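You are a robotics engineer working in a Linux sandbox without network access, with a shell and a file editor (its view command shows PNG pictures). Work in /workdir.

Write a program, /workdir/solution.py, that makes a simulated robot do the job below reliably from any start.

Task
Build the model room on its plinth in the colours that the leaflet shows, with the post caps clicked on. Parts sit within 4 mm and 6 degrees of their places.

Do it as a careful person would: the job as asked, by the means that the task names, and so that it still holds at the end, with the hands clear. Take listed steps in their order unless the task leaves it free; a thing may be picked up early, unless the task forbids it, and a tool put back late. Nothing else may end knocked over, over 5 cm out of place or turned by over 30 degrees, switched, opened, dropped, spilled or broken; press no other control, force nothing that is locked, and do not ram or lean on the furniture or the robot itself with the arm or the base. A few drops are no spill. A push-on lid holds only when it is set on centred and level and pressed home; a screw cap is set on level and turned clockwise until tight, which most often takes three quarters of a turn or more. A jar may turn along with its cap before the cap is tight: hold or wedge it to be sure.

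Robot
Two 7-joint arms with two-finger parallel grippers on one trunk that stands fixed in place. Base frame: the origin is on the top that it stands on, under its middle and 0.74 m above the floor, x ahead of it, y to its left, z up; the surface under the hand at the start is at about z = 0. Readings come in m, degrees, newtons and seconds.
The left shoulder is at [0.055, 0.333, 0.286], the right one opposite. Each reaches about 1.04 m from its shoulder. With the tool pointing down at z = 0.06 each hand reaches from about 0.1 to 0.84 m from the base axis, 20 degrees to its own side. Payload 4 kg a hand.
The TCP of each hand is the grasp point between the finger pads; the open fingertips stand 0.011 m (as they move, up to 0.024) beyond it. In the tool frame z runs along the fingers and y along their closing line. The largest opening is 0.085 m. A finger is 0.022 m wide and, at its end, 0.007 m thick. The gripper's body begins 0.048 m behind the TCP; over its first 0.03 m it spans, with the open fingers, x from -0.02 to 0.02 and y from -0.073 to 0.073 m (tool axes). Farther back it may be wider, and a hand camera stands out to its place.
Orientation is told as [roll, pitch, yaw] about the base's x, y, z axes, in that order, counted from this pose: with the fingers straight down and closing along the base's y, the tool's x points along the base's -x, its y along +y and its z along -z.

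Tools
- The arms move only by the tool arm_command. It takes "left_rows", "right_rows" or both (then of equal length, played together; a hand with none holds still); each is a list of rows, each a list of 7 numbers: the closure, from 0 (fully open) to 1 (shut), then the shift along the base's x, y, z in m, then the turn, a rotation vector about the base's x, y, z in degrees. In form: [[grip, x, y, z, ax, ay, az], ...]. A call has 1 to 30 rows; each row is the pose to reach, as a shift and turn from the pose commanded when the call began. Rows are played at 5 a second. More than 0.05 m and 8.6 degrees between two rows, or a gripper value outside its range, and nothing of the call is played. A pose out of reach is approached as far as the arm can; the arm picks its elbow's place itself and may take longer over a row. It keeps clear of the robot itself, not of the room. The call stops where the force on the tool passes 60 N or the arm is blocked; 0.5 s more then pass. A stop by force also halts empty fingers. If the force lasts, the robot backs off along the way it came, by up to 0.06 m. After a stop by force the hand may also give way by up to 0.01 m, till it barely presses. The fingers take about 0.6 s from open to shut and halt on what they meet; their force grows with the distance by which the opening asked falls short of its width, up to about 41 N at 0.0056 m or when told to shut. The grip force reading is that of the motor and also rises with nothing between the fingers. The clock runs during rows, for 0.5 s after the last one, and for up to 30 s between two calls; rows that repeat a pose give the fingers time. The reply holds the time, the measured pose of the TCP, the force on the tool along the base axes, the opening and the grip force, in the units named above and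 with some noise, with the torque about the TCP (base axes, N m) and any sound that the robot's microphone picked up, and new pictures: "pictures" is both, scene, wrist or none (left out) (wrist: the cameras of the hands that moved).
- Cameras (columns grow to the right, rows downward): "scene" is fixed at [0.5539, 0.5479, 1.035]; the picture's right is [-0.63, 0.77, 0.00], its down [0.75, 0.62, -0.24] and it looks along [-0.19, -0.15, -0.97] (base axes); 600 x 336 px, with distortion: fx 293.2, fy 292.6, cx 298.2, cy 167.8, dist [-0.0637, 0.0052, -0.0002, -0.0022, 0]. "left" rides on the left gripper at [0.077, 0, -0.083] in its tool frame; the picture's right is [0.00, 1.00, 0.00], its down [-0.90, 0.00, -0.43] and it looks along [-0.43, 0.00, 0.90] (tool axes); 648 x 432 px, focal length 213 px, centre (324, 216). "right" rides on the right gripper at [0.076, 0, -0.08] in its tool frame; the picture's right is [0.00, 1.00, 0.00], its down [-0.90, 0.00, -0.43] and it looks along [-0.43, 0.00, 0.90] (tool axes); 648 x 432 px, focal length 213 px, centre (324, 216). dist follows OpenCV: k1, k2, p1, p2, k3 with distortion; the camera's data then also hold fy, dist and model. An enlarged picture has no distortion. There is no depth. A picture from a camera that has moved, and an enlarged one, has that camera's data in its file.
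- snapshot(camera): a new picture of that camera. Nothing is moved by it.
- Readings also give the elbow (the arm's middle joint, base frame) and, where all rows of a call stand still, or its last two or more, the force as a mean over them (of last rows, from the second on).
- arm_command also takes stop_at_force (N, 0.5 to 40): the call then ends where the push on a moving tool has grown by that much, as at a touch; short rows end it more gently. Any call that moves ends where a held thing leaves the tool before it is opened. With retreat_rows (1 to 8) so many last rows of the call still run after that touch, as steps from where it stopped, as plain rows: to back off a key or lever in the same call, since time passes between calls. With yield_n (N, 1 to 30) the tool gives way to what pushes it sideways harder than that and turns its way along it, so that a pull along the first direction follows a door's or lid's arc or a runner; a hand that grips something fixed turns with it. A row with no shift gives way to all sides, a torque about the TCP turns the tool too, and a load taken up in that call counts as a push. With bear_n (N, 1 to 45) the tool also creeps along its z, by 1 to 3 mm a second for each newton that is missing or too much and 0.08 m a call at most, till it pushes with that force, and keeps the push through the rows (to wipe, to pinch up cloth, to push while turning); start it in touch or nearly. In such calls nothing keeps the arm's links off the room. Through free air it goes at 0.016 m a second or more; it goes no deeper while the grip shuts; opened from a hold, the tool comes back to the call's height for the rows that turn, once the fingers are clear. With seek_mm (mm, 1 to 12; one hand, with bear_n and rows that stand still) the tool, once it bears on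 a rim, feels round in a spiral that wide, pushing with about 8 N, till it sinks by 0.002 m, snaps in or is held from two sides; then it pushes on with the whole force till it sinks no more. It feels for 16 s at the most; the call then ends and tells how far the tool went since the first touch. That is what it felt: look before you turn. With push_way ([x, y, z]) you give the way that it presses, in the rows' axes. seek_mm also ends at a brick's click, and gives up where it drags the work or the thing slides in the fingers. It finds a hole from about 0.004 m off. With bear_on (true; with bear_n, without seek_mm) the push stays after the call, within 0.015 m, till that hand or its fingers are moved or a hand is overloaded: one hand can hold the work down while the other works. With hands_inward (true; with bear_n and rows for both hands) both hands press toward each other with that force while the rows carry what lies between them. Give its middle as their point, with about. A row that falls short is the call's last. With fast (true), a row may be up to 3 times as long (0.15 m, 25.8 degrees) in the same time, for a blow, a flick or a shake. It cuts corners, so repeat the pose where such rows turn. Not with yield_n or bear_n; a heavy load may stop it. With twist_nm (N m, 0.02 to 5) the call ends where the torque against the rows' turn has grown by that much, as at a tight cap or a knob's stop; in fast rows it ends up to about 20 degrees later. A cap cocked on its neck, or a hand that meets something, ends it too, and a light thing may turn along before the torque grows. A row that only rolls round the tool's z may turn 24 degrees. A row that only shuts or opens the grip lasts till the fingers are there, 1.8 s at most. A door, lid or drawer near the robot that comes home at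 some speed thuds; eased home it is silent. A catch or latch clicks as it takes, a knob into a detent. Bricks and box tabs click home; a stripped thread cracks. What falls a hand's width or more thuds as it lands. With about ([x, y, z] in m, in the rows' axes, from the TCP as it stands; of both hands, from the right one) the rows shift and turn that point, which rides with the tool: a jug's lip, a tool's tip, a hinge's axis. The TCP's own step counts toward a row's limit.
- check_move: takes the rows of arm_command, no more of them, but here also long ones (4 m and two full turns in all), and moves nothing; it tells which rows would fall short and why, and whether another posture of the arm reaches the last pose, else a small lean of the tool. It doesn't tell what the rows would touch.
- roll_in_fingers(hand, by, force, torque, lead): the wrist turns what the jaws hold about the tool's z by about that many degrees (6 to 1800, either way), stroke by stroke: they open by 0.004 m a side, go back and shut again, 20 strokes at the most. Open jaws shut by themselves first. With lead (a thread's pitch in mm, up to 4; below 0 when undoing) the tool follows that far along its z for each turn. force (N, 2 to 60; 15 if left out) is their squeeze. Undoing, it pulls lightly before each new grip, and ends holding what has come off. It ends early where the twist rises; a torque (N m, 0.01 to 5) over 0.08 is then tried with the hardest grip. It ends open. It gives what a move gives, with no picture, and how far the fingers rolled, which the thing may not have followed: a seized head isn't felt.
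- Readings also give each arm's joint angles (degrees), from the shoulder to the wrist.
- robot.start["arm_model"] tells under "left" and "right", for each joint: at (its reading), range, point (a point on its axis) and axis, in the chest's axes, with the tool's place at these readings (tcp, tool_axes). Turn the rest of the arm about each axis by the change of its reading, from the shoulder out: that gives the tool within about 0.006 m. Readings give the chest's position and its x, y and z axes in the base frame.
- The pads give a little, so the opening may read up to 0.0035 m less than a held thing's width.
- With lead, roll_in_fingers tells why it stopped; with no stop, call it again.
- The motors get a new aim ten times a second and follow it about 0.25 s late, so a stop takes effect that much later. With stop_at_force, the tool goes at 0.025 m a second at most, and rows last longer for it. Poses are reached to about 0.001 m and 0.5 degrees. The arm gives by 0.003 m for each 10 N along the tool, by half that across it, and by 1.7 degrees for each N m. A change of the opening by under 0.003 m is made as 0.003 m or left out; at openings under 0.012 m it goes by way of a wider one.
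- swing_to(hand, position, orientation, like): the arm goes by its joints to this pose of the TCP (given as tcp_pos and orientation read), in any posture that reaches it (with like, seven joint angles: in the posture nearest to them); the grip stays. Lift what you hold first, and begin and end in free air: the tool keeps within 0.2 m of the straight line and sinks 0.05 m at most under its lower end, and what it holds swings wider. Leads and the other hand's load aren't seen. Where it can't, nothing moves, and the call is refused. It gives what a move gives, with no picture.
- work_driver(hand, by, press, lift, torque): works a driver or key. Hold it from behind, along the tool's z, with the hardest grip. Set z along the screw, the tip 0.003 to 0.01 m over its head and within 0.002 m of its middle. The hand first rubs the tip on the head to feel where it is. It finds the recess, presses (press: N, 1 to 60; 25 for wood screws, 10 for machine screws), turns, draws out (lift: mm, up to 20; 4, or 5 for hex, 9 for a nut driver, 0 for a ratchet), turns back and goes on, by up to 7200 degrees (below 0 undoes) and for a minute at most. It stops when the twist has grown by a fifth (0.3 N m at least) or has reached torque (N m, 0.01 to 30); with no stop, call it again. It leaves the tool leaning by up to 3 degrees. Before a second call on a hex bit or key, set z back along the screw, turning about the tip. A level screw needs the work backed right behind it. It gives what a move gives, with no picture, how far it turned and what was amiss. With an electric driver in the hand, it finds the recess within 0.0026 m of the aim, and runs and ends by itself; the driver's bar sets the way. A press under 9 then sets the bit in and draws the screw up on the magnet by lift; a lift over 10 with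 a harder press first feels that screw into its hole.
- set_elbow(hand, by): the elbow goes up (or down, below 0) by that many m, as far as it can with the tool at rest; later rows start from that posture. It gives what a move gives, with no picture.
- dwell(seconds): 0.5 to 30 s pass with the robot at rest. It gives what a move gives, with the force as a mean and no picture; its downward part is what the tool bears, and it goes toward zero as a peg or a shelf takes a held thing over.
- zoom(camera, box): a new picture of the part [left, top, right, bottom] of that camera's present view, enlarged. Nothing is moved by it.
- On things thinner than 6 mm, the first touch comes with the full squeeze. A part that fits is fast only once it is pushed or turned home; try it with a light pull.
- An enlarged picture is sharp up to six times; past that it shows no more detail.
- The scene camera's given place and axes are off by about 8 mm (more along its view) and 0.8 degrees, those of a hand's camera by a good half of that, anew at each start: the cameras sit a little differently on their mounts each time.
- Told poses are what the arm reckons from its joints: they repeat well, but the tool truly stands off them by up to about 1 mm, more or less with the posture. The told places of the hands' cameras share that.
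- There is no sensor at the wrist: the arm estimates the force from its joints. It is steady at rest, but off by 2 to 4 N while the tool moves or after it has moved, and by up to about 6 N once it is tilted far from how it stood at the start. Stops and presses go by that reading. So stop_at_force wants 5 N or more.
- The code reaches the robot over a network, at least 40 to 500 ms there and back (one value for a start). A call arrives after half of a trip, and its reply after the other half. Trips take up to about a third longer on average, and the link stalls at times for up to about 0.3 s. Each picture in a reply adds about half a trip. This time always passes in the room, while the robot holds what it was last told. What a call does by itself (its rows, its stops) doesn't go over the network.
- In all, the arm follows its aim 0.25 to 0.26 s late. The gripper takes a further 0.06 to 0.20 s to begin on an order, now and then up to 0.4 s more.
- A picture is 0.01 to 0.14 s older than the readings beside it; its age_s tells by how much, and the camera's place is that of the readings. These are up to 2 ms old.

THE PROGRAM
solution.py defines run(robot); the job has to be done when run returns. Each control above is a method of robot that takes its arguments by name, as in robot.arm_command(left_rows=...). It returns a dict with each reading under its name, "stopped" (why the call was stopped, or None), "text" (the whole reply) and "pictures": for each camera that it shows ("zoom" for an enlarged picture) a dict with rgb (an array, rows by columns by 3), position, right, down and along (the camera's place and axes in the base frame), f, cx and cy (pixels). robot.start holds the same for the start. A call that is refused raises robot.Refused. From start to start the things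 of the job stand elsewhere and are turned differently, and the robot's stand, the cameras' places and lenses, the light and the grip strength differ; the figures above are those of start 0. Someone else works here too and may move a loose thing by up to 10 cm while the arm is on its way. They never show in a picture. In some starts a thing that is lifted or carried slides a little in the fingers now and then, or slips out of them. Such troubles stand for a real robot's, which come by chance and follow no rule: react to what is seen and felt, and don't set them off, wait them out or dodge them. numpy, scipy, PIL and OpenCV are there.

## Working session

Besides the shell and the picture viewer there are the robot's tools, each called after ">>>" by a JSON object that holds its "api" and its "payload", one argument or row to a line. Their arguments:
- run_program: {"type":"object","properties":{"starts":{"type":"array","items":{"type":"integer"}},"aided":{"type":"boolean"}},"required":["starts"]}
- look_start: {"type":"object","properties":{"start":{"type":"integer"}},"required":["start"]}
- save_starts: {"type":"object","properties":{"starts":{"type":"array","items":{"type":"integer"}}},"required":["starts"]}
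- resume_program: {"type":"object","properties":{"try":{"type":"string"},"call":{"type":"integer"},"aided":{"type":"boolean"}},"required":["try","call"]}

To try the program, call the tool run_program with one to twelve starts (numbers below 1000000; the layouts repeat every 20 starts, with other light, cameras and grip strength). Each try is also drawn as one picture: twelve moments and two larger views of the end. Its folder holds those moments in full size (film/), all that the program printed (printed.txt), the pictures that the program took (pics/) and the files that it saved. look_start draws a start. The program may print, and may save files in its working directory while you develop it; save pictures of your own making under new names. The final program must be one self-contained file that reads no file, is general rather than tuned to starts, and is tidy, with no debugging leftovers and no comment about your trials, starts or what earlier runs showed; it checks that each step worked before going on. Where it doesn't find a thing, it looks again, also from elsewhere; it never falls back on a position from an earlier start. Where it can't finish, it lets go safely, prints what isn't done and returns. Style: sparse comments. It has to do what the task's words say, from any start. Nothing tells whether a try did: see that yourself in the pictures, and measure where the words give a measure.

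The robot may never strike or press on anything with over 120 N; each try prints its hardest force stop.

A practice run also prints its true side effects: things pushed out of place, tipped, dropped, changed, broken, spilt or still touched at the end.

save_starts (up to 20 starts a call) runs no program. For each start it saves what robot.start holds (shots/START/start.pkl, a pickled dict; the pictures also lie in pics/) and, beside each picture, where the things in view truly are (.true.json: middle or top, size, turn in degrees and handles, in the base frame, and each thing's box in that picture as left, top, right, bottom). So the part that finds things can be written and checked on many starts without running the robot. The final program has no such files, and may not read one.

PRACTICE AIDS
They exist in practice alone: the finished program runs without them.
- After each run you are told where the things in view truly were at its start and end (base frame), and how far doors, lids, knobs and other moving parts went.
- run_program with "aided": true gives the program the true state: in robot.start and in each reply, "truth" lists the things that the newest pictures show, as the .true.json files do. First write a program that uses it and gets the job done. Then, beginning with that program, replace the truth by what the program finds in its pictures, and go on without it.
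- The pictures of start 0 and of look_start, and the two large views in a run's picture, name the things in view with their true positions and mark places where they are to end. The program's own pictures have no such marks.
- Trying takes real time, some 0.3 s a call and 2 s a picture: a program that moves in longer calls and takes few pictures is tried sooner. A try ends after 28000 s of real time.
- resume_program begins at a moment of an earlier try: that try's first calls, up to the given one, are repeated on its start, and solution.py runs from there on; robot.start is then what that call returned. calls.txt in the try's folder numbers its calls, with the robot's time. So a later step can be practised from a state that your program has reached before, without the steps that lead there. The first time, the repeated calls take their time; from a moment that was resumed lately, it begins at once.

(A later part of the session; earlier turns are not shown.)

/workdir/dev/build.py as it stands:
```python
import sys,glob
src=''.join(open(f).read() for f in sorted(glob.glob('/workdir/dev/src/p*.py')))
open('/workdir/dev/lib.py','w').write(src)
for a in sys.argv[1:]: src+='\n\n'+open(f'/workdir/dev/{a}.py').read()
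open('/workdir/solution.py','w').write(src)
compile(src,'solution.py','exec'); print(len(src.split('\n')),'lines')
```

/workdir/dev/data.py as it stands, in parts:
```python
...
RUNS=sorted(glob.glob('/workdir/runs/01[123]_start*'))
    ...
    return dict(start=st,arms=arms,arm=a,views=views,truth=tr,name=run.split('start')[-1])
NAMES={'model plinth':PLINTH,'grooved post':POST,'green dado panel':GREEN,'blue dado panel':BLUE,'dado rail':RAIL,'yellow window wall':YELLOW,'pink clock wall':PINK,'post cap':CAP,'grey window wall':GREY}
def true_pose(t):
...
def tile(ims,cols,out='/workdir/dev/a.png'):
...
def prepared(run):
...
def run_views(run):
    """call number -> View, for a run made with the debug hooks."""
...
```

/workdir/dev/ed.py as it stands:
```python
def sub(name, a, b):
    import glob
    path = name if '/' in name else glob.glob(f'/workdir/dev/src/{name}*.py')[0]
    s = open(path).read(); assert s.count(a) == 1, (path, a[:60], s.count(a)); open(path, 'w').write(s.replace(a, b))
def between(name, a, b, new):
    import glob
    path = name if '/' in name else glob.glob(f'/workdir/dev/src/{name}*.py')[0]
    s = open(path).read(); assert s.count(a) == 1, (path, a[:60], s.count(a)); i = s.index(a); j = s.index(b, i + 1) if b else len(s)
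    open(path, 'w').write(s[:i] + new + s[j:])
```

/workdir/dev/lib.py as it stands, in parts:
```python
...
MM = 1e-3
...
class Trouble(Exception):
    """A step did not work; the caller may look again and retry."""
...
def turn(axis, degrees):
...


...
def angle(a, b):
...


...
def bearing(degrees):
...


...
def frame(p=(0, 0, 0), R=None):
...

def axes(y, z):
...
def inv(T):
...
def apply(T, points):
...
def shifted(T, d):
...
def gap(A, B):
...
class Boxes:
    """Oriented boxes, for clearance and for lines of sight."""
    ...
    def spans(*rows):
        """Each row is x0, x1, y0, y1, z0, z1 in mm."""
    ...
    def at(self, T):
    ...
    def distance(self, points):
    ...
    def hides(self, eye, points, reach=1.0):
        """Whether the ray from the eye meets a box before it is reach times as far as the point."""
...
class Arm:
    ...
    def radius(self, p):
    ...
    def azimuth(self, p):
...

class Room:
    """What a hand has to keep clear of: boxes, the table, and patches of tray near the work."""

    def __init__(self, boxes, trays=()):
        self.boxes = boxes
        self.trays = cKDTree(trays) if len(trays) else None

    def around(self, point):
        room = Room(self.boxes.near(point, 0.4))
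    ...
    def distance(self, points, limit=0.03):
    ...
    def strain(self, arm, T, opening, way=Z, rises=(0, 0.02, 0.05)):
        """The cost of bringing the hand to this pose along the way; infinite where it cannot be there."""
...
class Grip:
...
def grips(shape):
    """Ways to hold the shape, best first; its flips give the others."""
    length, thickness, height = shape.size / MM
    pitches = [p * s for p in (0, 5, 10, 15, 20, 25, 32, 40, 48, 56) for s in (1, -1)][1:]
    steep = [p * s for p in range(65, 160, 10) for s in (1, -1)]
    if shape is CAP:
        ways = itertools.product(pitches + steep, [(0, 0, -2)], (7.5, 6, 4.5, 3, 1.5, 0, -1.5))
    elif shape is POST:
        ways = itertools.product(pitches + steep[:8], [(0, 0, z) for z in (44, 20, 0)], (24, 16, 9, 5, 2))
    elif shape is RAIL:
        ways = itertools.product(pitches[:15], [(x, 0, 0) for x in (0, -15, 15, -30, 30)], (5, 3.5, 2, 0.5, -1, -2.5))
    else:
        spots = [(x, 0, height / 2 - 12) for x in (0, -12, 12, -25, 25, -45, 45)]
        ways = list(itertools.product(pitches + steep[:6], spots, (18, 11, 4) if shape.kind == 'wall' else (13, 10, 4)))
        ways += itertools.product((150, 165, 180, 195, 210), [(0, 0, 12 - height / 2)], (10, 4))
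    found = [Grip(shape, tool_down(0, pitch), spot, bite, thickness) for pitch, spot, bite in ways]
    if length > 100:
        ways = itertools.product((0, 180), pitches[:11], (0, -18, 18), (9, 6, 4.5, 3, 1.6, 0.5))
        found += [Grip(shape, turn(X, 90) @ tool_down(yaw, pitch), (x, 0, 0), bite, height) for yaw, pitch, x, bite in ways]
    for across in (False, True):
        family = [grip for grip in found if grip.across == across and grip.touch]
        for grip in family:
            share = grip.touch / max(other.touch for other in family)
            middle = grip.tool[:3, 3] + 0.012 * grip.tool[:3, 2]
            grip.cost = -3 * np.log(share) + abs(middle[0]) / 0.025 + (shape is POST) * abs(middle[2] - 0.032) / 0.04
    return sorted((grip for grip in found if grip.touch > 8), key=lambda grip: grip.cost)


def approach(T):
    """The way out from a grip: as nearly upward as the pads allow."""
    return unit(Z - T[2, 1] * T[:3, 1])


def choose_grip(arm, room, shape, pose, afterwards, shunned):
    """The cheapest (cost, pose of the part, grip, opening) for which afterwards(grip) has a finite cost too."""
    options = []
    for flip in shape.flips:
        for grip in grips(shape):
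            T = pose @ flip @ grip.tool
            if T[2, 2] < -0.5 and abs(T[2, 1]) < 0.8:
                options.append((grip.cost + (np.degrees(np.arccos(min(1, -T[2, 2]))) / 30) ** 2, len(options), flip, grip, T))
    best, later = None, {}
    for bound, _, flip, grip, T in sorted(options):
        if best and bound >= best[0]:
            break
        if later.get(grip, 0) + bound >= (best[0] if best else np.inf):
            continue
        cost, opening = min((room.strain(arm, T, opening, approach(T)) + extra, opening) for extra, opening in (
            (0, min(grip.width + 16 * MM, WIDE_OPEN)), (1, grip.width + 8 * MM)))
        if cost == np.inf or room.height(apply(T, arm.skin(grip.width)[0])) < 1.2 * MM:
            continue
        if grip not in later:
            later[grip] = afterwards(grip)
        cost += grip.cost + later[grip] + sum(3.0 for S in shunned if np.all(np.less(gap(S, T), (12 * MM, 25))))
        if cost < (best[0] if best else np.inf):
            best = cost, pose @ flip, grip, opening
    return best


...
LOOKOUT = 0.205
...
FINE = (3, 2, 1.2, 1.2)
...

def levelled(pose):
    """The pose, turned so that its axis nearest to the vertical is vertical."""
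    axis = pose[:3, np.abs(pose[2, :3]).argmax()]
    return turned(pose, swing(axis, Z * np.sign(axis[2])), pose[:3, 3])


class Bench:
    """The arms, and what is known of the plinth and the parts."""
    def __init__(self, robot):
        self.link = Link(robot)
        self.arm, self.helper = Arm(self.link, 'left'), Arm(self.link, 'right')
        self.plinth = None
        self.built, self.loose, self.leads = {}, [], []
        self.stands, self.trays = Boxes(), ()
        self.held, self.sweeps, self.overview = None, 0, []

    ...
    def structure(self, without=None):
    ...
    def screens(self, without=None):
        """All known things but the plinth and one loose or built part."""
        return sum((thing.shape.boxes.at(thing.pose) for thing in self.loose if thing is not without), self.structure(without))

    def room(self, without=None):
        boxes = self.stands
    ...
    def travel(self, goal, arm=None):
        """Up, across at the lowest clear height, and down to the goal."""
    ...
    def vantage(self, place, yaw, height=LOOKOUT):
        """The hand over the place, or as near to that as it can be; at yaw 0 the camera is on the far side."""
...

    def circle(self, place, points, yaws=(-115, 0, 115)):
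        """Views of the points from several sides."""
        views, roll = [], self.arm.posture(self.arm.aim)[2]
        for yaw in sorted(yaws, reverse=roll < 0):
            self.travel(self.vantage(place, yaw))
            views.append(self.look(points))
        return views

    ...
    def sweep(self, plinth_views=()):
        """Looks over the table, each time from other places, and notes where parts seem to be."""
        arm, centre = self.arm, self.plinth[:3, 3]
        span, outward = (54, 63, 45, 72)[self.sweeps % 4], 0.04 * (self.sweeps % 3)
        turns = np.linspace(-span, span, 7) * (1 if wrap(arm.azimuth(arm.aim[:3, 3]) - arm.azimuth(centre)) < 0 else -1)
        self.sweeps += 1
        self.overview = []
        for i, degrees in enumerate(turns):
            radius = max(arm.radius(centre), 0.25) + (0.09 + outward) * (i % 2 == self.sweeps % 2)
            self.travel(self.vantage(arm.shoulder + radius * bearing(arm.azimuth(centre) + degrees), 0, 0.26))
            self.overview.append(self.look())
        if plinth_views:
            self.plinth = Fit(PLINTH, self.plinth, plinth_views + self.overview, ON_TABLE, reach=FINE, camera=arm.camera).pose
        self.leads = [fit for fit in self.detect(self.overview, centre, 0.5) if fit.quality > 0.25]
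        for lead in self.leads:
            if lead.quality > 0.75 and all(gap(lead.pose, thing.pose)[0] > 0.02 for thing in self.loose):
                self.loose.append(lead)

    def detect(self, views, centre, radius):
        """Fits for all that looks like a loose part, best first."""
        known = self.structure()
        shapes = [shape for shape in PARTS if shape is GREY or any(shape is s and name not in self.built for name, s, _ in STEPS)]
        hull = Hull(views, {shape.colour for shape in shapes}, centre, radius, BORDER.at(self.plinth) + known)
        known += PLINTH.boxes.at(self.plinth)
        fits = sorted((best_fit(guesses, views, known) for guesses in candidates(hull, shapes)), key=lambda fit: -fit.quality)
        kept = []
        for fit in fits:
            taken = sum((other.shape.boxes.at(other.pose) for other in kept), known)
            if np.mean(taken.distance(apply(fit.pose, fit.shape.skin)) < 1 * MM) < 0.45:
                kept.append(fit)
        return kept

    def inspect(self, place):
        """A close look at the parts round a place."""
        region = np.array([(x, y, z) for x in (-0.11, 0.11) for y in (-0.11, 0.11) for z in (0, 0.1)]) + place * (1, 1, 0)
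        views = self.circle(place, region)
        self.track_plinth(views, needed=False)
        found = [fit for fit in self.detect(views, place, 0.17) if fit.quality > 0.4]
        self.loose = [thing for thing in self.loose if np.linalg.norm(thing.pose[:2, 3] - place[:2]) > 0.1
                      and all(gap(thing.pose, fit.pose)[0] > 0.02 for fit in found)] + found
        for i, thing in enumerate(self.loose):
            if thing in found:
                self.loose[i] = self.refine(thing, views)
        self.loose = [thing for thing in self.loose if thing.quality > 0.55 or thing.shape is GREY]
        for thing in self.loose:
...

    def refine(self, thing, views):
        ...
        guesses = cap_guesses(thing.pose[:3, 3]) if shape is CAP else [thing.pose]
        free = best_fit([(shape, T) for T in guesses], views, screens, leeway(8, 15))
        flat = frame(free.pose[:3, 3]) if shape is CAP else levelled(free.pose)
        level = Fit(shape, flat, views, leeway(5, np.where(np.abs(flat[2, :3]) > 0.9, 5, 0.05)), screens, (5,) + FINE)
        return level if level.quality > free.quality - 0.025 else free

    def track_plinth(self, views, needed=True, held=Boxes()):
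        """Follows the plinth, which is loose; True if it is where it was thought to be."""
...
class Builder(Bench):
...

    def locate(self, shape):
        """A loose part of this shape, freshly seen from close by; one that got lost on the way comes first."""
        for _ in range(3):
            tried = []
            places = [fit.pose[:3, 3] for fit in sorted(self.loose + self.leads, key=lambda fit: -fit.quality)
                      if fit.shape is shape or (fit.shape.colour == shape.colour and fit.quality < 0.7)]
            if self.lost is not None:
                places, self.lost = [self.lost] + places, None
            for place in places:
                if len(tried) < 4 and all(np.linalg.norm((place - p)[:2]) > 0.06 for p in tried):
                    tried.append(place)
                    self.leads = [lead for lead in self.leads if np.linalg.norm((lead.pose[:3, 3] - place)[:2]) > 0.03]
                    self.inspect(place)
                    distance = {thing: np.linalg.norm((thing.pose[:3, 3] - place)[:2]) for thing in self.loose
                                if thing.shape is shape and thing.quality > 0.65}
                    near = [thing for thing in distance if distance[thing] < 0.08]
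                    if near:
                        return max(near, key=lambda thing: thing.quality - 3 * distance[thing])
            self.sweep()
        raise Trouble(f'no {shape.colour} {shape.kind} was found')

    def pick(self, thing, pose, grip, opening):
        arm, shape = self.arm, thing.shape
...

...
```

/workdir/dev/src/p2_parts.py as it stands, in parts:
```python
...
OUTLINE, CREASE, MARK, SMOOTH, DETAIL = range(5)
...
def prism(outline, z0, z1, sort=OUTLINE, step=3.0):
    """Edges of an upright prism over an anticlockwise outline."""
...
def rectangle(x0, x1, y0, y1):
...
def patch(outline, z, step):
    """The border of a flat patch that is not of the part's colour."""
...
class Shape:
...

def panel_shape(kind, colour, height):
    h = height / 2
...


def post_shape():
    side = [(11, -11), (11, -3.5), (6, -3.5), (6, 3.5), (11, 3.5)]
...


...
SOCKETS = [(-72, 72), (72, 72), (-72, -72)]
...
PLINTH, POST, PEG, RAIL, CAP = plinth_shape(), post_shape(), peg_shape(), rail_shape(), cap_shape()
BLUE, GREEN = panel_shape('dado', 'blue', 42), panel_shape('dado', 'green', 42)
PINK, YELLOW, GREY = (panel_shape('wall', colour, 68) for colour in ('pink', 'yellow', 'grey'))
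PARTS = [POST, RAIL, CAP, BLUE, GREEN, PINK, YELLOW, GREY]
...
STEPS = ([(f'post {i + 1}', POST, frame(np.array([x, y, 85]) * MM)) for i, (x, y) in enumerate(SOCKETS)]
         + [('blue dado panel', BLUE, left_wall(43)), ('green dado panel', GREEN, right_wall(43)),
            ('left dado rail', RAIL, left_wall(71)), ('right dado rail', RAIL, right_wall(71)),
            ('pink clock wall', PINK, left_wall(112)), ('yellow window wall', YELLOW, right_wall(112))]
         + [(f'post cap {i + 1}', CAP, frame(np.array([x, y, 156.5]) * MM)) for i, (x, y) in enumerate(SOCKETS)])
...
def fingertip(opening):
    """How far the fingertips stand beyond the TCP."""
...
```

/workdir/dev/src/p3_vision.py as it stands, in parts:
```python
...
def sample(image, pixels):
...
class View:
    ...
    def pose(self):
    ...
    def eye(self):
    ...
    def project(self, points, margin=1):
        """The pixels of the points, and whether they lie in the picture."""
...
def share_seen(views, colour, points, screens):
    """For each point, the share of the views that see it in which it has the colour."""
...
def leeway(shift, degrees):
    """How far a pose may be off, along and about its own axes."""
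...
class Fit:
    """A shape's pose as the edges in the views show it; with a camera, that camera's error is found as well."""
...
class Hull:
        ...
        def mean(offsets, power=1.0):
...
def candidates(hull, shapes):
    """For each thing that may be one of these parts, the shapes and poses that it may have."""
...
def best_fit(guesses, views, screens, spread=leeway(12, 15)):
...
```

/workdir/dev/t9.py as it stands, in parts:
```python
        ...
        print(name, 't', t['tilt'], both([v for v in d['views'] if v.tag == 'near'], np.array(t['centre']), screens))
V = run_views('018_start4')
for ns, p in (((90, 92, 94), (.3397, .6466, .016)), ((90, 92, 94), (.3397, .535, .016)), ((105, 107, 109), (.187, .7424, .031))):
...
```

View /workdir/dev/a.png

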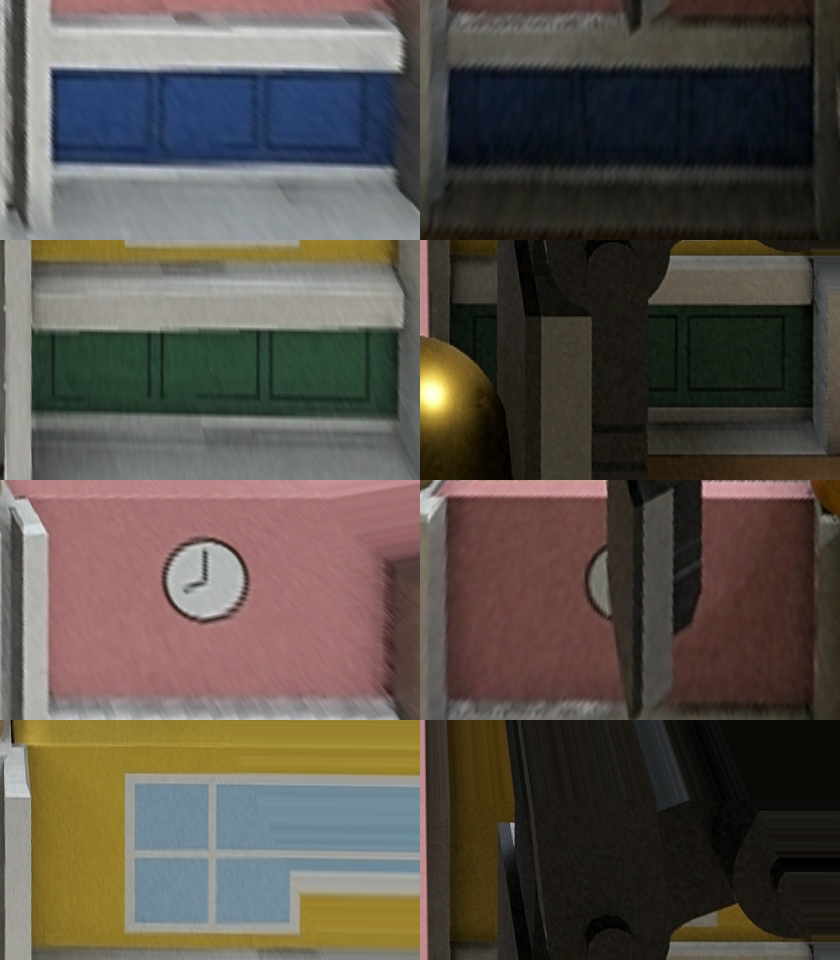

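```bash
cd /workdir/dev && cat > t11.py <<'E'
from data import *
out=[]
for name in ('212','208'):
  d=prepared([r for r in RUNS if r.endswith('start'+name)][0])
  for nm in ('blue dado panel','green dado panel','yellow window wall','pink clock wall'):
    t=[t for t in d['truth'] if t['name']==nm][0]; P=true_pose(t)
    best=[]
    scr=sum((NAMES[u['name']].boxes.at(true_pose(u)) for u in d['truth'] if u['name'] in NAMES and u is not t),Boxes())
    for i,v in enumerate(d['views']):
        e=apply(inv(P),v.eye); s=np.sign(e[1])
        pts=apply(P,np.array([(x,.004*s,z) for x in (-.04,0,.04) for z in (-.018,0,.018)]))
        best.append((abs(e[1])/np.linalg.norm(e)*v.f[0]/np.linalg.norm(e)*(v.project(pts)[1]&~(scr+v.hand).hides(v.eye,pts)).mean()**3,i,s))
    _,n,s=max(best); v=d['views'][n]
    xs,zs=np.meshgrid(np.linspace(-.07,.07,420),np.linspace(.04,-.04,240))
    px,_=v.project(apply(P,np.stack([xs,0*xs+.003*s,zs],-1)))
    out.append(sample(v.rgb,px)[...,::-1].astype(np.uint8).copy())
tile(out[:4]+out[4:6],2)
E
python3 t11.py
```

```text
(no output)
```

View /workdir/dev/a.png

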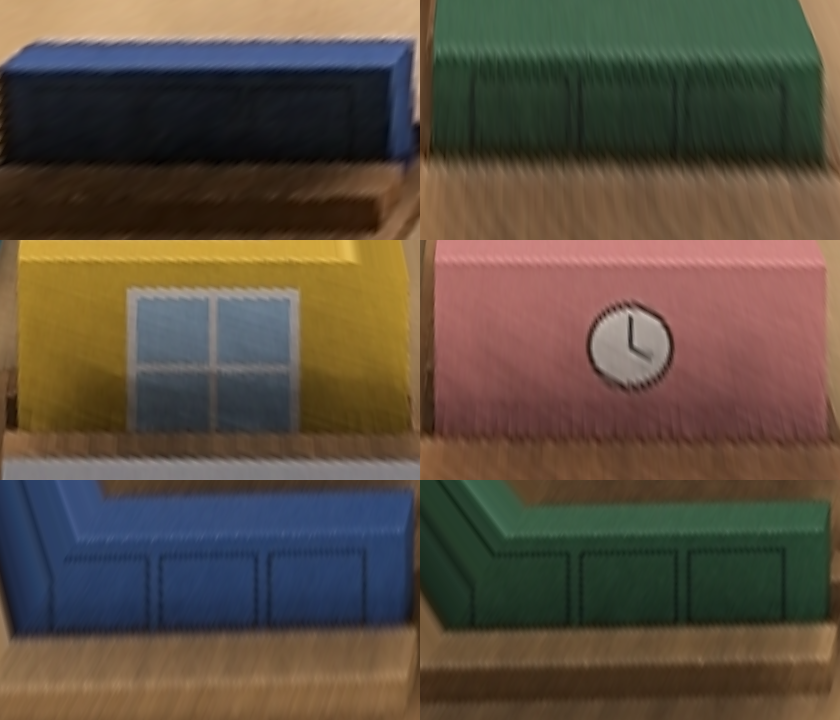

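```bash
cd /workdir/dev && cat > t11.py <<'E'
from data import *
V=run_views('018_start4')
ims=[]
for k in (PARTS.index(BLUE),PARTS.index(GREEN)):
    ns=[n for n,v in V.items() if v.m['held'] and v.m['held'][0]==k]
    print(ns); ims+= [V[ns[0]].rgb[...,::-1]]
tile(ims,2)
E
python3 t11.py; grep -n "slide_in\|find_in_place\|press_home\|pick " ../runs/018_start4/log.txt | cut -c1-190 | head -50; ls ../runs/008_start45/film ../runs/010_start45/film | head -30
```

```text
[241, 242]
[280, 281, 283, 284]
9:[31]  pick post/whi q0.93 s0.74 n284 (279.9,537.1,89.5)y89.6t0.0 true(280,536,90)y90t0 grip(0,0,44) pitch0 cost0.0 open38
10:[38]  pick -> w0.022
14:[56]  find_in_place -> off(-0.2,0.6,-0.2)t0.3 seat(467.9,354.9,85.0) true(468,354,85)y-137t0
22:[63]  pick post/whi q0.92 s0.72 n298 (279.9,645.0,89.7)y90.1t0.0 true(280,644,90)y90t0 grip(0,0,44) pitch0 cost0.0 open38
23:[69]  pick -> w0.022
28:[88]  find_in_place -> off(0.6,0.5,-0.4)t0.3 seat(360.9,258.7,85.2) true(361,258,85)y-138t0
70:[201]  pick post/whi q0.88 s0.70 n299 (279.8,591.4,89.5)y-0.1t0.0 true(280,590,90)y90t0 grip(0,0,44) pitch0 cost0.0 open38
71:[207]  pick -> w0.022
76:[226]  find_in_place -> off(-0.2,0.0,0.3)t0.3 seat(371.6,462.1,85.1) true(372,461,85)y-138t0
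82:[232]  pick dado/blu q1.06 s0.80 n324 (446.6,73.6,28.9)y85.1t2.5 true(447,73,29)y85t0 grip(0,0,20) pitch0 cost1.2 open22
83:[239]  pick -> w0.006
86:[251]  slide_in -> True tcp(419.3,407.9,87.8) seat(419.5,408.0,64.1) (0.024,) true(419,407,68)y132t0
87:[259]  find_in_place -> off(0.2,-0.5,-0.1)t2.3 seat(419.8,408.5,43.2) true(419,407,43)y132t0
88:[265]  press_home -> -0.4 clicks0 true(419,407,43)y132t0
94:[272]  pick dado/gre q1.07 s0.80 n319 (401.4,77.6,27.5)y85.1t3.3 true(402,77,29)y85t0 grip(0,0,29) pitch0 cost2.5 open14
95:[278]  pick -> w0.006
100:[294]  slide_in -> True tcp(414.2,305.1,87.4) seat(413.9,305.0,71.7) (0.016,) true(415,306,60)y-138t0
101:[302]  find_in_place -> off(-1.1,0.7,0.5)t2.1 seat(414.3,306.7,43.0) true(415,306,43)y-138t0
102:[308]  press_home -> -0.0 clicks0 true(415,306,43)y-138t0
111:[315]  pick rail/whi q1.15 s0.88 n351 (394.7,591.3,13.8)y-89.9t0.0 true(395,590,15)y90t0 grip(2,0,21) pitch5 cost0.7 open28
112:[322]  pick -> w0.012
115:[337]  slide_in -> True tcp(417.5,410.0,92.7) seat(417.3,410.3,94.5) (0,) true(419,408,71)y132t0
116:[345]  find_in_place -> off(-0.0,-0.7,-0.9)t0.4 seat(419.9,408.7,71.3) true(419,408,71)y132t0
121:[351]  pick rail/whi q1.16 s0.91 n351 (439.9,591.4,13.9)y90.0t0.0 true(440,590,15)y90t0 grip(-2,0,21) pitch5 cost0.7 open28
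122:[358]  pick -> w0.012
125:[372]  slide_in -> True tcp(416.9,307.7,94.3) seat(416.7,307.5,94.8) (0,) true(415,306,72)y42t1
126:[380]  find_in_place -> off(-0.4,0.9,-1.0)t1.6 seat(414.5,306.9,70.9) true(415,306,71)y42t0
131:[386]  pick wall/pin q0.96 s0.70 n351 (357.5,81.1,42.1)y-95.1t0.0 true(357,81,42)y85t0 grip(0,0,28) pitch0 cost0.6 open22
132:[393]  pick -> w0.006
135:[406]  slide_in -> True tcp(419.5,408.1,140.1) seat(419.4,408.1,140.6) (0,) true(419,408,112)y132t0
136:[414]  find_in_place -> off(0.3,-0.5,-0.4)t0.2 seat(419.8,408.5,112.3) true(419,408,112)y132t0
141:[420]  pick wall/yel q1.00 s0.73 n351 (269.3,88.8,42.2)y85.1t1.2 true(269,88,42)y85t0 grip(0,0,28) pitch0 cost0.6 open22
142:[426]  pick -> w0.006
145:[439]  slide_in -> True tcp(415.2,305.4,140.2) seat(415.0,305.7,140.5) (0,) true(415,305,112)y-138t0
146:[447]  find_in_place -> off(-0.3,0.8,-0.3)t0.4 seat(414.3,306.8,111.9) true(415,305,112)y-138t0
152:[453]  pick cap/gol q1.01 s0.87 n144 (338.3,535.0,15.4)y-0.0t0.0 true(339,534,17)y90t0 grip(0,0,19) pitch0 cost0.9 open40
153:[459]  pick -> w0.0235
157:[478]  find_in_place -> off(-1.0,1.1,0.1)t0.7 seat(467.9,354.9,156.6) true(468,354,158)y-123t0
159:[487]  press_home -> -0.1 clicks1 true(468,354,157)y-123t0
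164:[493]  pick cap/gol q1.01 s0.87 n144 (338.4,591.1,16.4)y0.0t0.0 true(339,590,17)y90t0 grip(0,0,17) pitch0 cost0.5 open40
165:[499]  pick -> w0.024
169:[516]  find_in_place -> off(-0.4,0.7,1.3)t0.4 seat(360.7,258.7,156.3) true(361,258,158)y162t0
171:[522]  press_home -> 0.4 clicks2 true(361,258,157)y162t0
175:[528]  pick cap/gol q1.01 s0.88 n144 (338.3,647.2,15.9)y0.0t0.0 true(339,646,17)y90t0 grip(0,0,17) pitch0 cost0.5 open40
176:[534]  pick -> w0.0235
180:[551]  find_in_place -> off(-0.7,-0.3,1.1)t0.7 seat(371.5,462.1,156.4) true(372,461,158)y-153t0
182:[559]  press_home -> 0.2 clicks3 true(372,461,157)y-153t0
../runs/008_start45/film:
00_0s.png
01_0s.png
02_0s.png
03_8s.png
04_8s.png
05_8s.png
06_8s.png
07_8s.png
08_8s.png
09_12s.png
10_12s.png
11_12s.png

../runs/010_start45/film:
00_0s.png
01_13s.png
02_26s.png
03_38s.png
04_51s.png
05_64s.png
06_79s.png
07_90s.png
08_102s.png
09_114s.png
10_130s.png
11_138s.png
```

View /workdir/dev/a.png

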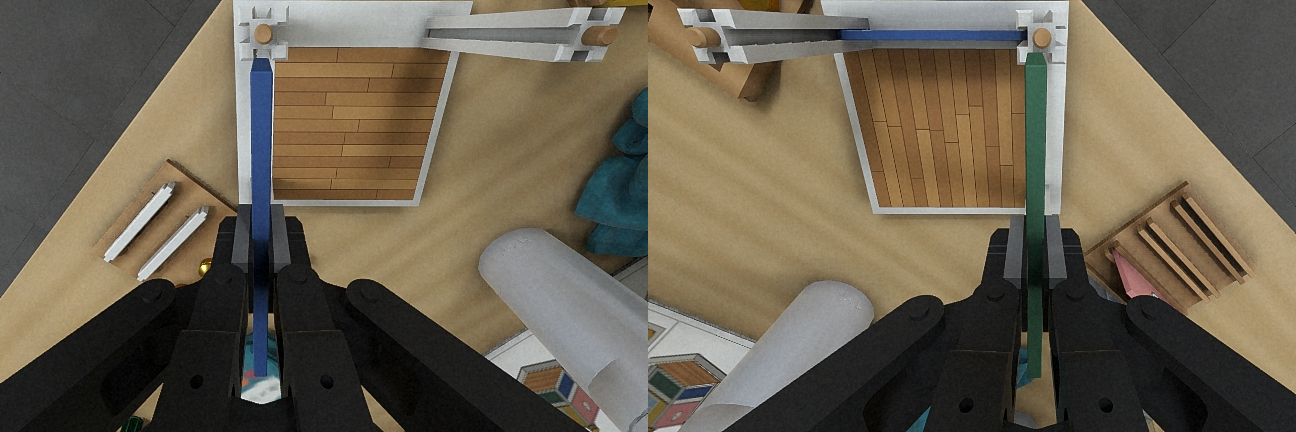

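```bash
cd /workdir && ls runs/010_start45 runs/010_start45/pics | head -40; python3 - <<'E'
import cv2,glob,numpy as np
fs=sorted(glob.glob('/workdir/runs/010_start45/film/*.png'))
im=cv2.imread('/workdir/runs/010_start45/film.png'); print(im.shape)
cv2.imwrite('/workdir/dev/a.png',im[600:])
E
```

```text
runs/010_start45:
calls.txt
film
film.png
log.txt
pics
printed.txt
solution.py

runs/010_start45/pics:
000_left.json
000_left.png
000_right.json
000_right.png
000_scene.json
000_scene.png
007_left.json
007_left.png
026_left.json
026_left.png
037_left.json
037_left.png
055_left.json
055_left.png
065_left.json
065_left.png
084_left.json
084_left.png
(1000, 1280, 3)
```

View /workdir/dev/a.png

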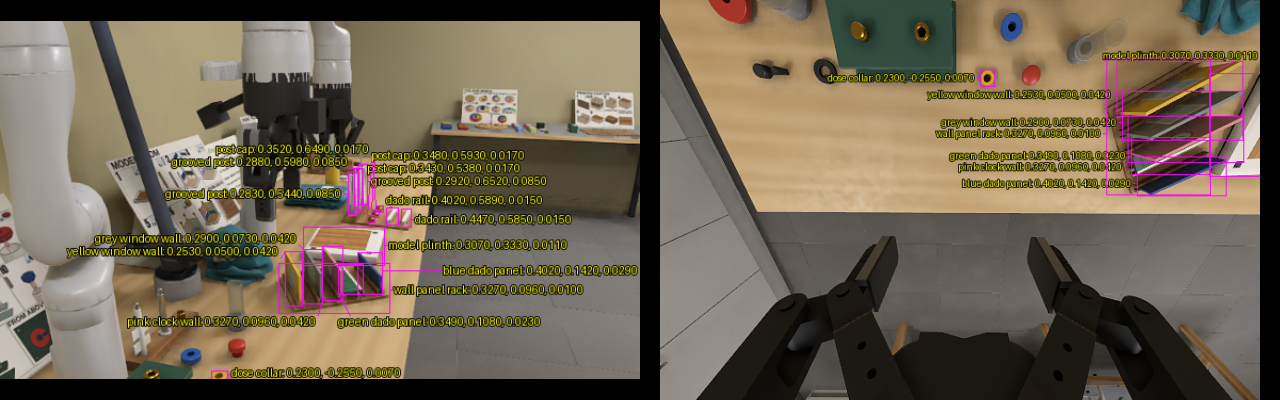

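```bash
cd /workdir/dev && cat t4.py
python3 - <<'E'
from ed import *
between('p2','def panel_shape(','def post_shape','''def panel_shape(kind, colour, height, picture):
    h = height / 2
    edges, face = np.array(prism(rectangle(-65, 65, -3, 3), -h, h)), np.array(patch(picture, 3, 3.0))
    if kind == 'dado':
        edges[edges[:, 2] < face[:, 1].max(), 12] = DETAIL
        face = face[face[:, 7] < -0.5]
    for R in (turn(X, 90), turn(Z, 180) @ turn(X, 90)):
        edges = np.vstack([edges, np.c_[(face[:, :12].reshape(-1, 4, 3) @ R.T).reshape(-1, 12), face[:, 12]]])
    return Shape(kind, colour, (130, 6, height), Boxes.spans((-65, 65, -3, 3, -h, h)), edges, [np.eye(3), turn(Z, 180)])


''')
between('p2','BLUE, GREEN = ','PARTS = ','''SKIRTING, WINDOW = rectangle(-65, 65, -21, -15), rectangle(-29, 29, -30, 23)
CLOCK = [14.3 * bearing(a)[:2] + (0, 5.7) for a in range(0, 360, 15)]
BLUE, GREEN = (panel_shape('dado', colour, 42, SKIRTING) for colour in ('blue', 'green'))
PINK = panel_shape('wall', 'pink', 68, CLOCK)
YELLOW, GREY = (panel_shape('wall', colour, 68, WINDOW) for colour in ('yellow', 'grey'))
''')
E
python3 build.py; cat > t12.py <<'E'
from data import *
res={}
for r in RUNS[1:9]:
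    d=prepared(r); views=[v for v in d['views'] if v.tag=='near']
    for t in d['truth']:
        sh=NAMES.get(t['name'])
        if sh in (BLUE,GREEN,PINK,YELLOW):
            P=true_pose(t); scr=sum((NAMES[u['name']].boxes.at(true_pose(u)) for u in d['truth'] if u['name'] in NAMES and u is not t),Boxes())
            f=Fit(sh,P,views,leeway(8,15),scr); g=Fit(sh,P@frame(R=turn(X,180)),views,leeway(8,15),scr)
            l=Fit(sh,P,views,leeway(5,(0.05,0.05,5)),scr,(5,)+FINE)
            res.setdefault(t['name'],[]).append(f"{f.quality:.2f}/{l.quality:.2f}/{g.quality:.2f} t{angle(f.pose[:3,2],Z):.1f} z{(l.pose-P)[2,3]*1e3:.1f}")
for k,v in res.items(): print(k[:6],' | '.join(v))
E
python3 t12.py
```

```text
from data import *
BORDER=Boxes.spans((-95,95,61,95,0,22),(-95,-61,-95,95,0,22),(87,95,-95,95,0,22),(-95,95,-95,-87,0,22))
def report(d,fits):
    out=[]
    for sh in PARTS:
        fs=sorted([f for f in fits if f.shape is sh],key=lambda f:-f.quality); n=sum(NAMES.get(t['name']) is sh for t in d['truth'])
        out.append((sh.kind if sh.colour in('white','gold') else sh.colour[:3])+' '+' '.join(('%.2f(%.0f,%.0f)'%(f.quality,*err(sh,f.pose,d)[:2]) if err(sh,f.pose,d)[0]<25 else 'x%.2f'%f.quality) for f in fs[:n+1]).replace('0.','.'))
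    return '|'.join(out)
def go(run,tags):
    d=prepared(run); t0=time.time()
    vs=[v for v in d['views'] if v.tag=='wide']; va=[v for v in d['views'] if v.tag in tags]
    hull=Hull(vs,{s.colour for s in PARTS},d['plinth'][:3,3],.46,BORDER.at(d['plinth']))
    c=candidates(hull,PARTS); t1=time.time()
    fits=[best_fit(g,va,PLINTH.boxes.at(d['plinth'])) for g in c]
    return d['name']+' '+report(d,fits)+f' {t1-t0:.0f}+{time.time()-t1:.0f}s'
if __name__=='__main__':
    import multiprocessing as mp
    cv2.setNumThreads(1)
    with mp.Pool(2) as p:
        for r in p.starmap(go,[(run,sys.argv[1].split(',')) for run in RUNS if len(sys.argv)<3 or run.split('start')[-1] in sys.argv[2:]]): print(r)
1652 lines
green  0.77/0.90/0.67 t17.2 z-1.6 | 1.04/0.94/0.95 t1.9 z0.1 | 0.87/0.75/0.70 t3.3 z-0.6 | 0.76/0.62/0.68 t3.3 z1.2 | 0.96/0.79/0.96 t4.1 z-1.5 | 0.96/1.03/0.71 t1.5 z-0.1 | 1.01/1.00/1.00 t0.9 z-0.9 | 0.98/0.94/0.79 t4.2 z-0.8
blue d 0.80/0.63/0.70 t8.1 z-1.9 | 0.85/0.86/0.71 t1.2 z0.0 | 0.92/0.85/0.72 t1.6 z-0.7 | 0.84/0.73/0.70 t3.3 z1.1 | 0.87/0.79/0.76 t2.3 z-1.8 | 0.85/0.86/0.80 t0.5 z-0.1 | 1.12/1.12/1.14 t0.6 z-0.3 | 1.03/0.94/0.78 t2.6 z-0.8
yellow 0.95/0.96/0.96 t0.2 z-1.1 | 0.96/0.84/0.90 t2.0 z0.0 | 1.01/0.93/0.95 t2.4 z-0.6 | 0.89/0.79/0.84 t3.6 z-0.0 | 0.89/0.79/0.86 t3.4 z0.8 | 1.00/0.97/0.99 t0.9 z-0.4 | 1.02/1.02/1.02 t0.1 z-0.4 | 0.83/0.69/0.77 t3.5 z-0.7
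pink c 1.11/1.08/1.11 t0.5 z-0.6 | 1.01/1.00/0.98 t0.5 z0.3 | 1.06/1.03/1.04 t0.6 z-0.5 | 0.92/0.92/0.91 t0.3 z1.3 | 1.01/0.97/0.87 t0.5 z-0.8 | 1.02/1.02/0.99 t0.1 z0.5 | 1.02/0.91/1.01 t1.2 z-0.5 | 1.03/1.02/0.99 t0.4 z-0.5
```

```bash
cd /workdir/dev && python3 - <<'E'
from ed import *
# --- hints, refine, leads
sub('p6',"""        self.leads = [fit for fit in self.detect(self.overview, centre, 0.5) if fit.quality > 0.25]
""","""        self.leads = [fit for fit in self.detect(self.overview, centre, 0.5)
                      if fit.quality > 0.25 and 0.09 < arm.radius(fit.pose[:3, 3]) < 0.8 and fit.pose[0, 3] > 0]
""")
sub('p6',"def detect(self, views, centre, radius):","def detect(self, views, centre, radius, hints=()):")
sub('p6',"""        fits = sorted((best_fit(guesses, views, known) for guesses in candidates(hull, shapes)), key=lambda fit: -fit.quality)
""","""        things = candidates(hull, shapes) + [[(hint.shape, hint.pose)] for hint in hints if hint.shape in shapes]
        fits = sorted((best_fit(guesses, views, known) for guesses in things), key=lambda fit: -fit.quality)
""")
between('p6',"    def inspect(self, place):","        for i, thing in enumerate(self.loose):",'''    def inspect(self, place, height=LOOKOUT):
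        """A close look at the parts round a place."""
        region = np.array([(x, y, z) for x in (-0.11, 0.11) for y in (-0.11, 0.11) for z in (0, 0.1)]) + place * (1, 1, 0)
        views = self.circle(place, region, height=height)
        self.track_plinth(views, needed=False)
        hints = [thing for thing in self.loose + self.leads if apart(thing.pose, place) < 0.1]
        found = [fit for fit in self.detect(views, place, 0.17, hints) if fit.quality > 0.4]
        self.leads = [lead for lead in self.leads if apart(lead.pose, place) > 0.05]
        self.loose = [thing for thing in self.loose if thing not in hints
                      and all(gap(thing.pose, fit.pose)[0] > 0.02 for fit in found)] + found
''')
sub('p6',"def circle(self, place, points, yaws=(-115, 0, 115)):","def circle(self, place, points, yaws=(-115, 0, 115), height=LOOKOUT):")
sub('p6',"self.travel(self.vantage(place, yaw))\n","self.travel(self.vantage(place, yaw, height))\n")
sub('p6',"""def levelled(pose):""",'''def apart(pose, place):
    return np.linalg.norm(pose[:2, 3] - place[:2])


def levelled(pose):''')
sub('p6',"""        free = best_fit([(shape, T) for T in guesses], views, screens, leeway(8, 15))
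""","""        free = max((Fit(shape, T, views, leeway(8, 15), screens) for T in guesses),
                   key=lambda fit: fit.quality - angle(fit.pose[:3, 2], Z) / 1000)
""")
sub('p6',"return level if level.quality > free.quality - 0.025 else free","return level if level.quality > free.quality - (0.025 if shape is CAP else 0.18) else free")
sub('p6',"""self.stands, self.trays = Boxes(), ()""","""self.stands, self.other_hand, self.trays = Boxes(), Boxes(), ()""")
sub('p6',"""        return sum((thing.shape.boxes.at(thing.pose) for thing in self.loose if thing is not without), self.structure(without))
""","""        return sum((thing.shape.boxes.at(thing.pose) for thing in self.loose if thing is not without),
                   self.structure(without) + self.other_hand)
""")
between('p7',"    def locate(self, shape):","    def pick(",'''    def locate(self, shape):
        """A loose part of this shape, freshly seen from close by; one that got lost on the way comes first."""
        for again in range(4):
            tried = []
            known = [fit for fit in self.loose + self.leads
                     if fit.shape is shape or (fit.shape.colour == shape.colour and fit.quality < 0.7)]
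            known.sort(key=lambda fit: -fit.quality - (apart(fit.pose, self.plinth[:3, 3]) < 0.12))
            for place in [self.lost] * (self.lost is not None) + [fit.pose[:3, 3] for fit in known]:
                if len(tried) < 4 and all(np.linalg.norm((place - p)[:2]) > 0.06 for p in tried):
                    tried.append(place)
                    self.inspect(place, LOOKOUT + 0.07 * (again % 2))
                    self.lost = None
                    near = [thing for thing in self.loose
                            if thing.shape is shape and thing.quality > 0.65 and apart(thing.pose, place) < 0.08]
                    if near:
                        return max(near, key=lambda thing: thing.quality - 3 * apart(thing.pose, place))
            if not any(thing.shape is shape and thing.quality > 0.65 for thing in self.loose) or again:
                self.sweep()
        raise Trouble(f'no {shape.colour} {shape.kind} was found')

''')
E
python3 build.py; cat > t13.py <<'E'
from data import *
import re
V=run_views('018_start4')
# inspections of the lone post
for trio in ((90,92,94),):
    views=[V[n] for n in trio]; P=views[0].m['plinth']
    known=PLINTH.boxes.at(P)
    for g in (frame((.2805,.592,.088),turn(Z,5)),):
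        f=best_fit([(POST,g)],views,known); print(trio,f.quality,f.score,f.pose[:3,3]*1e3)
E
python3 t13.py; sed -n 29,45p ../runs/018_start4/log.txt | cut -c1-200
```

```text
1661 lines
(90, 92, 94) 0.9061351157618183 0.7217164547021424 [279.77849792 591.06296299  89.66363696]
[88]  measure_pegs -> (-72.2,72.6) (72.2,72.4)
[88] do =========== post 3 t=187 cpu=26
[94]  inspect -> 
       cap/gol q1.11 s0.88 n168 (339.7,646.6,12.8)y0.5t175.6 true(340,646,17)y90t0
       cap/gol q1.03 s0.87 n159 (339.7,535.0,16.4)y-0.1t0.0 true(340,534,17)y90t0
       cap/gol q0.84 s0.72 n156 (339.8,590.9,16.6)y0.2t0.0 true(340,590,17)y90t0
[95]   !! inspect Trouble('arm_command was refused: row 8 steps farther than a row can; nothing moved')
[97] do =========== post 3 t=205 cpu=30
[103]  inspect -> 
       rail/whi q1.09 s0.85 n357 (394.7,591.3,13.5)y90.1t0.0 true(395,590,15)y90t0
       rail/whi q1.09 s0.88 n341 (439.9,591.5,14.1)y-89.9t0.0 true(440,590,15)y90t0
[109]  inspect -> 
       cap/gol q0.85 s0.70 n174 (187.2,742.4,30.8)y-4.9t154.7 true(340,646,17)y90t0
[110]   !! inspect Trouble('arm_command was refused: row 10 steps farther than a row can; nothing moved')
[112] do =========== post 3 t=235 cpu=37
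[118]  inspect -> 
       cap/gol q0.86 s0.71 n180 (187.3,742.7,30.5)y-3.8t151.7 true(340,646,17)y90t0
```

```bash
cd /workdir/dev && python3 - <<'E'
from ed import *
sub('p5',"""def approach(T):""",'''def helper_grips(shape):
    """Holds on an end of a part, with the part upright when the hand is level and its camera is underneath."""
    if shape is POST:
        grip = Grip(shape, axes(Y, X), (0, 0, -42), 10, 22)
    else:
        grip = Grip(shape, axes(Y, X), (-65, 0, 0), 25, shape.size[1] / MM)
    return [flip @ grip.tool for flip in shape.flips]


def approach(T):''')
sub('p5',"ways = itertools.product((0, 180), pitches[:11], (0, -18, 18), (9, 6, 4.5, 3, 1.6, 0.5))","ways = itertools.product((0, 180), pitches[:11], (0, -18, 18, -45, 45), (9, 6, 4.5, 3, 1.6, 0.5))")
sub('p5',"""def choose_grip(arm""",'''def choose_touch(arm, room, point):
    """The cheapest (cost, tool pose) with the shut fingertips on the point."""
    options = [frame(point - fingertip(0) * R[:, 2], R) for pitch in (0, -12, 12, -24, 24)
               for R in (tool_down(yaw, pitch) for yaw in range(0, 360, 15))]
    return cheapest((room.strain(arm, shifted(T, 3 * MM * Z), 0) + gap(T, arm.aim)[1] / 180, T) for T in options)


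def choose_shift(arm, plinth, clutter):
    """The shortest way for the plinth, clear of the clutter, to where the hand can stand upright over its walls."""
    def lack(shift):
        return max(0, *((0.232 if shape is POST else 0.26) - arm.radius(apply(plinth, T[:3, 3]) + shift) for _, shape, T in STEPS))

    options = [(5 * lack(0), np.zeros(3))]
    for degrees in range(-70, 71, 4):
        for shift in np.arange(0.01, 0.2, 0.004)[:, None] * bearing(arm.azimuth(plinth[:3, 3]) + degrees):
            if np.count_nonzero(PLINTH.boxes.at(shifted(plinth, shift)).distance(clutter) < 3 * MM) > 2:
                break
            options.append((5 * lack(shift) + np.linalg.norm(shift), shift))
    return cheapest(options)[1]


def choose_grip(arm''')
sub('p5',"""class Room:""",'''def cheapest(options):
    return min(options, key=lambda option: option[0], default=(np.inf, None))


class Room:''')
sub('p6',"""    def detect(self""",'''    def clutter(self):
        """Points round the plinth where the last sweep did not show bare table."""
        ticks = np.arange(-0.34, 0.34, 4 * MM)
        cells = np.stack(np.meshgrid(ticks, ticks, [0.0]), -1).reshape(-1, 3) + self.plinth[:3, 3] * (1, 1, 0)
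        plinth = PLINTH.boxes.at(self.plinth)
        taken = (share_seen(self.overview, 'table', cells, self.screens() + plinth) < 0.3) & (plinth.distance(cells) > 0.012)
        taken = ndimage.binary_opening(taken.reshape(len(ticks), -1), np.ones((3, 3))).ravel()
        parts = [apply(thing.pose, thing.shape.skin) * (1, 1, 0) for thing in self.loose]
        points = np.vstack([cells[taken], *parts])
        return points[plinth.distance(points) > 3 * MM]

    def detect(self''')
E
python3 build.py; cat > t10.py <<'E'
from data import *
ims = []
for name in ('200', '201', '205', '215', '216', '218','206','209','212','219','213','208'):
    d = prepared([r for r in RUNS if r.endswith('start' + name)][0]); arm = d['arm']; P = d['plinth']
    b=Bench.__new__(Bench); b.plinth=P; b.overview=[v for v in d['views'] if v.tag == 'wide']; b.built={}; b.other_hand=Boxes()
    class T: pass
    b.loose=[]
    for t in d['truth']:
        if t['name'] in NAMES and t['name']!='model plinth':
            o=T(); o.shape=NAMES[t['name']]; o.pose=true_pose(t); b.loose.append(o)
    t0=time.time(); cl=b.clutter(); s=choose_shift(arm,P,cl)
    im=np.zeros((320,320,3),np.uint8)
    px = lambda p: (int((p[1] - P[1, 3] + .32) / .002), int((p[0] - P[0, 3] + .32) / .002))
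    for p in cl: cv2.circle(im,px(p),1,(0,140,200),-1)
    for T_,c in ((P,(255,255,255)),(shifted(P,s),(0,255,0))):
        cv2.polylines(im,[np.array([px(apply(T_,np.array([x,y,0])*MM)) for x,y in rectangle(-95,95,-95,95)])],True,c)
        for x,y in SOCKETS: cv2.circle(im,px(apply(T_,np.array([x,y,0])*MM)),3,c)
    cv2.putText(im, name, (5, 20), 0, .7, (255, 255, 255), 2)
    ims.append(im); print(name, np.round(s*1e3), [round(arm.radius(apply(P, T[:3, 3])+s)*1e3) for _, sh, T in STEPS[:5]], round(time.time()-t0,1))
tile(ims, 4)
E
python3 t10.py
```

```text
1706 lines
200 [ 84. -18.   0.] [293, 426, 261, 268, 359] 0.6
201 [145. -39.   0.] [404, 261, 417, 404, 333] 0.4
205 [ 68. -16.   0.] [399, 262, 389, 388, 330] 0.5
215 [129.  15.   0.] [262, 405, 280, 261, 333] 0.5
216 [ 84. -42.   0.] [398, 261, 387, 386, 329] 0.4
218 [161. -18.   0.] [273, 269, 413, 342, 261] 0.5
206 [65. -9.  0.] [369, 231, 427, 392, 299] 0.4
209 [ 65. -36.   0.] [404, 261, 419, 405, 332] 0.5
212 [ 62. -70.   0.] [277, 265, 415, 345, 261] 0.3
219 [62. 22.  0.] [402, 399, 262, 331, 394] 0.5
213 [50.  4.  0.] [262, 278, 405, 333, 260] 0.5
208 [0. 0. 0.] [386, 320, 285, 332, 347] 0.3
```

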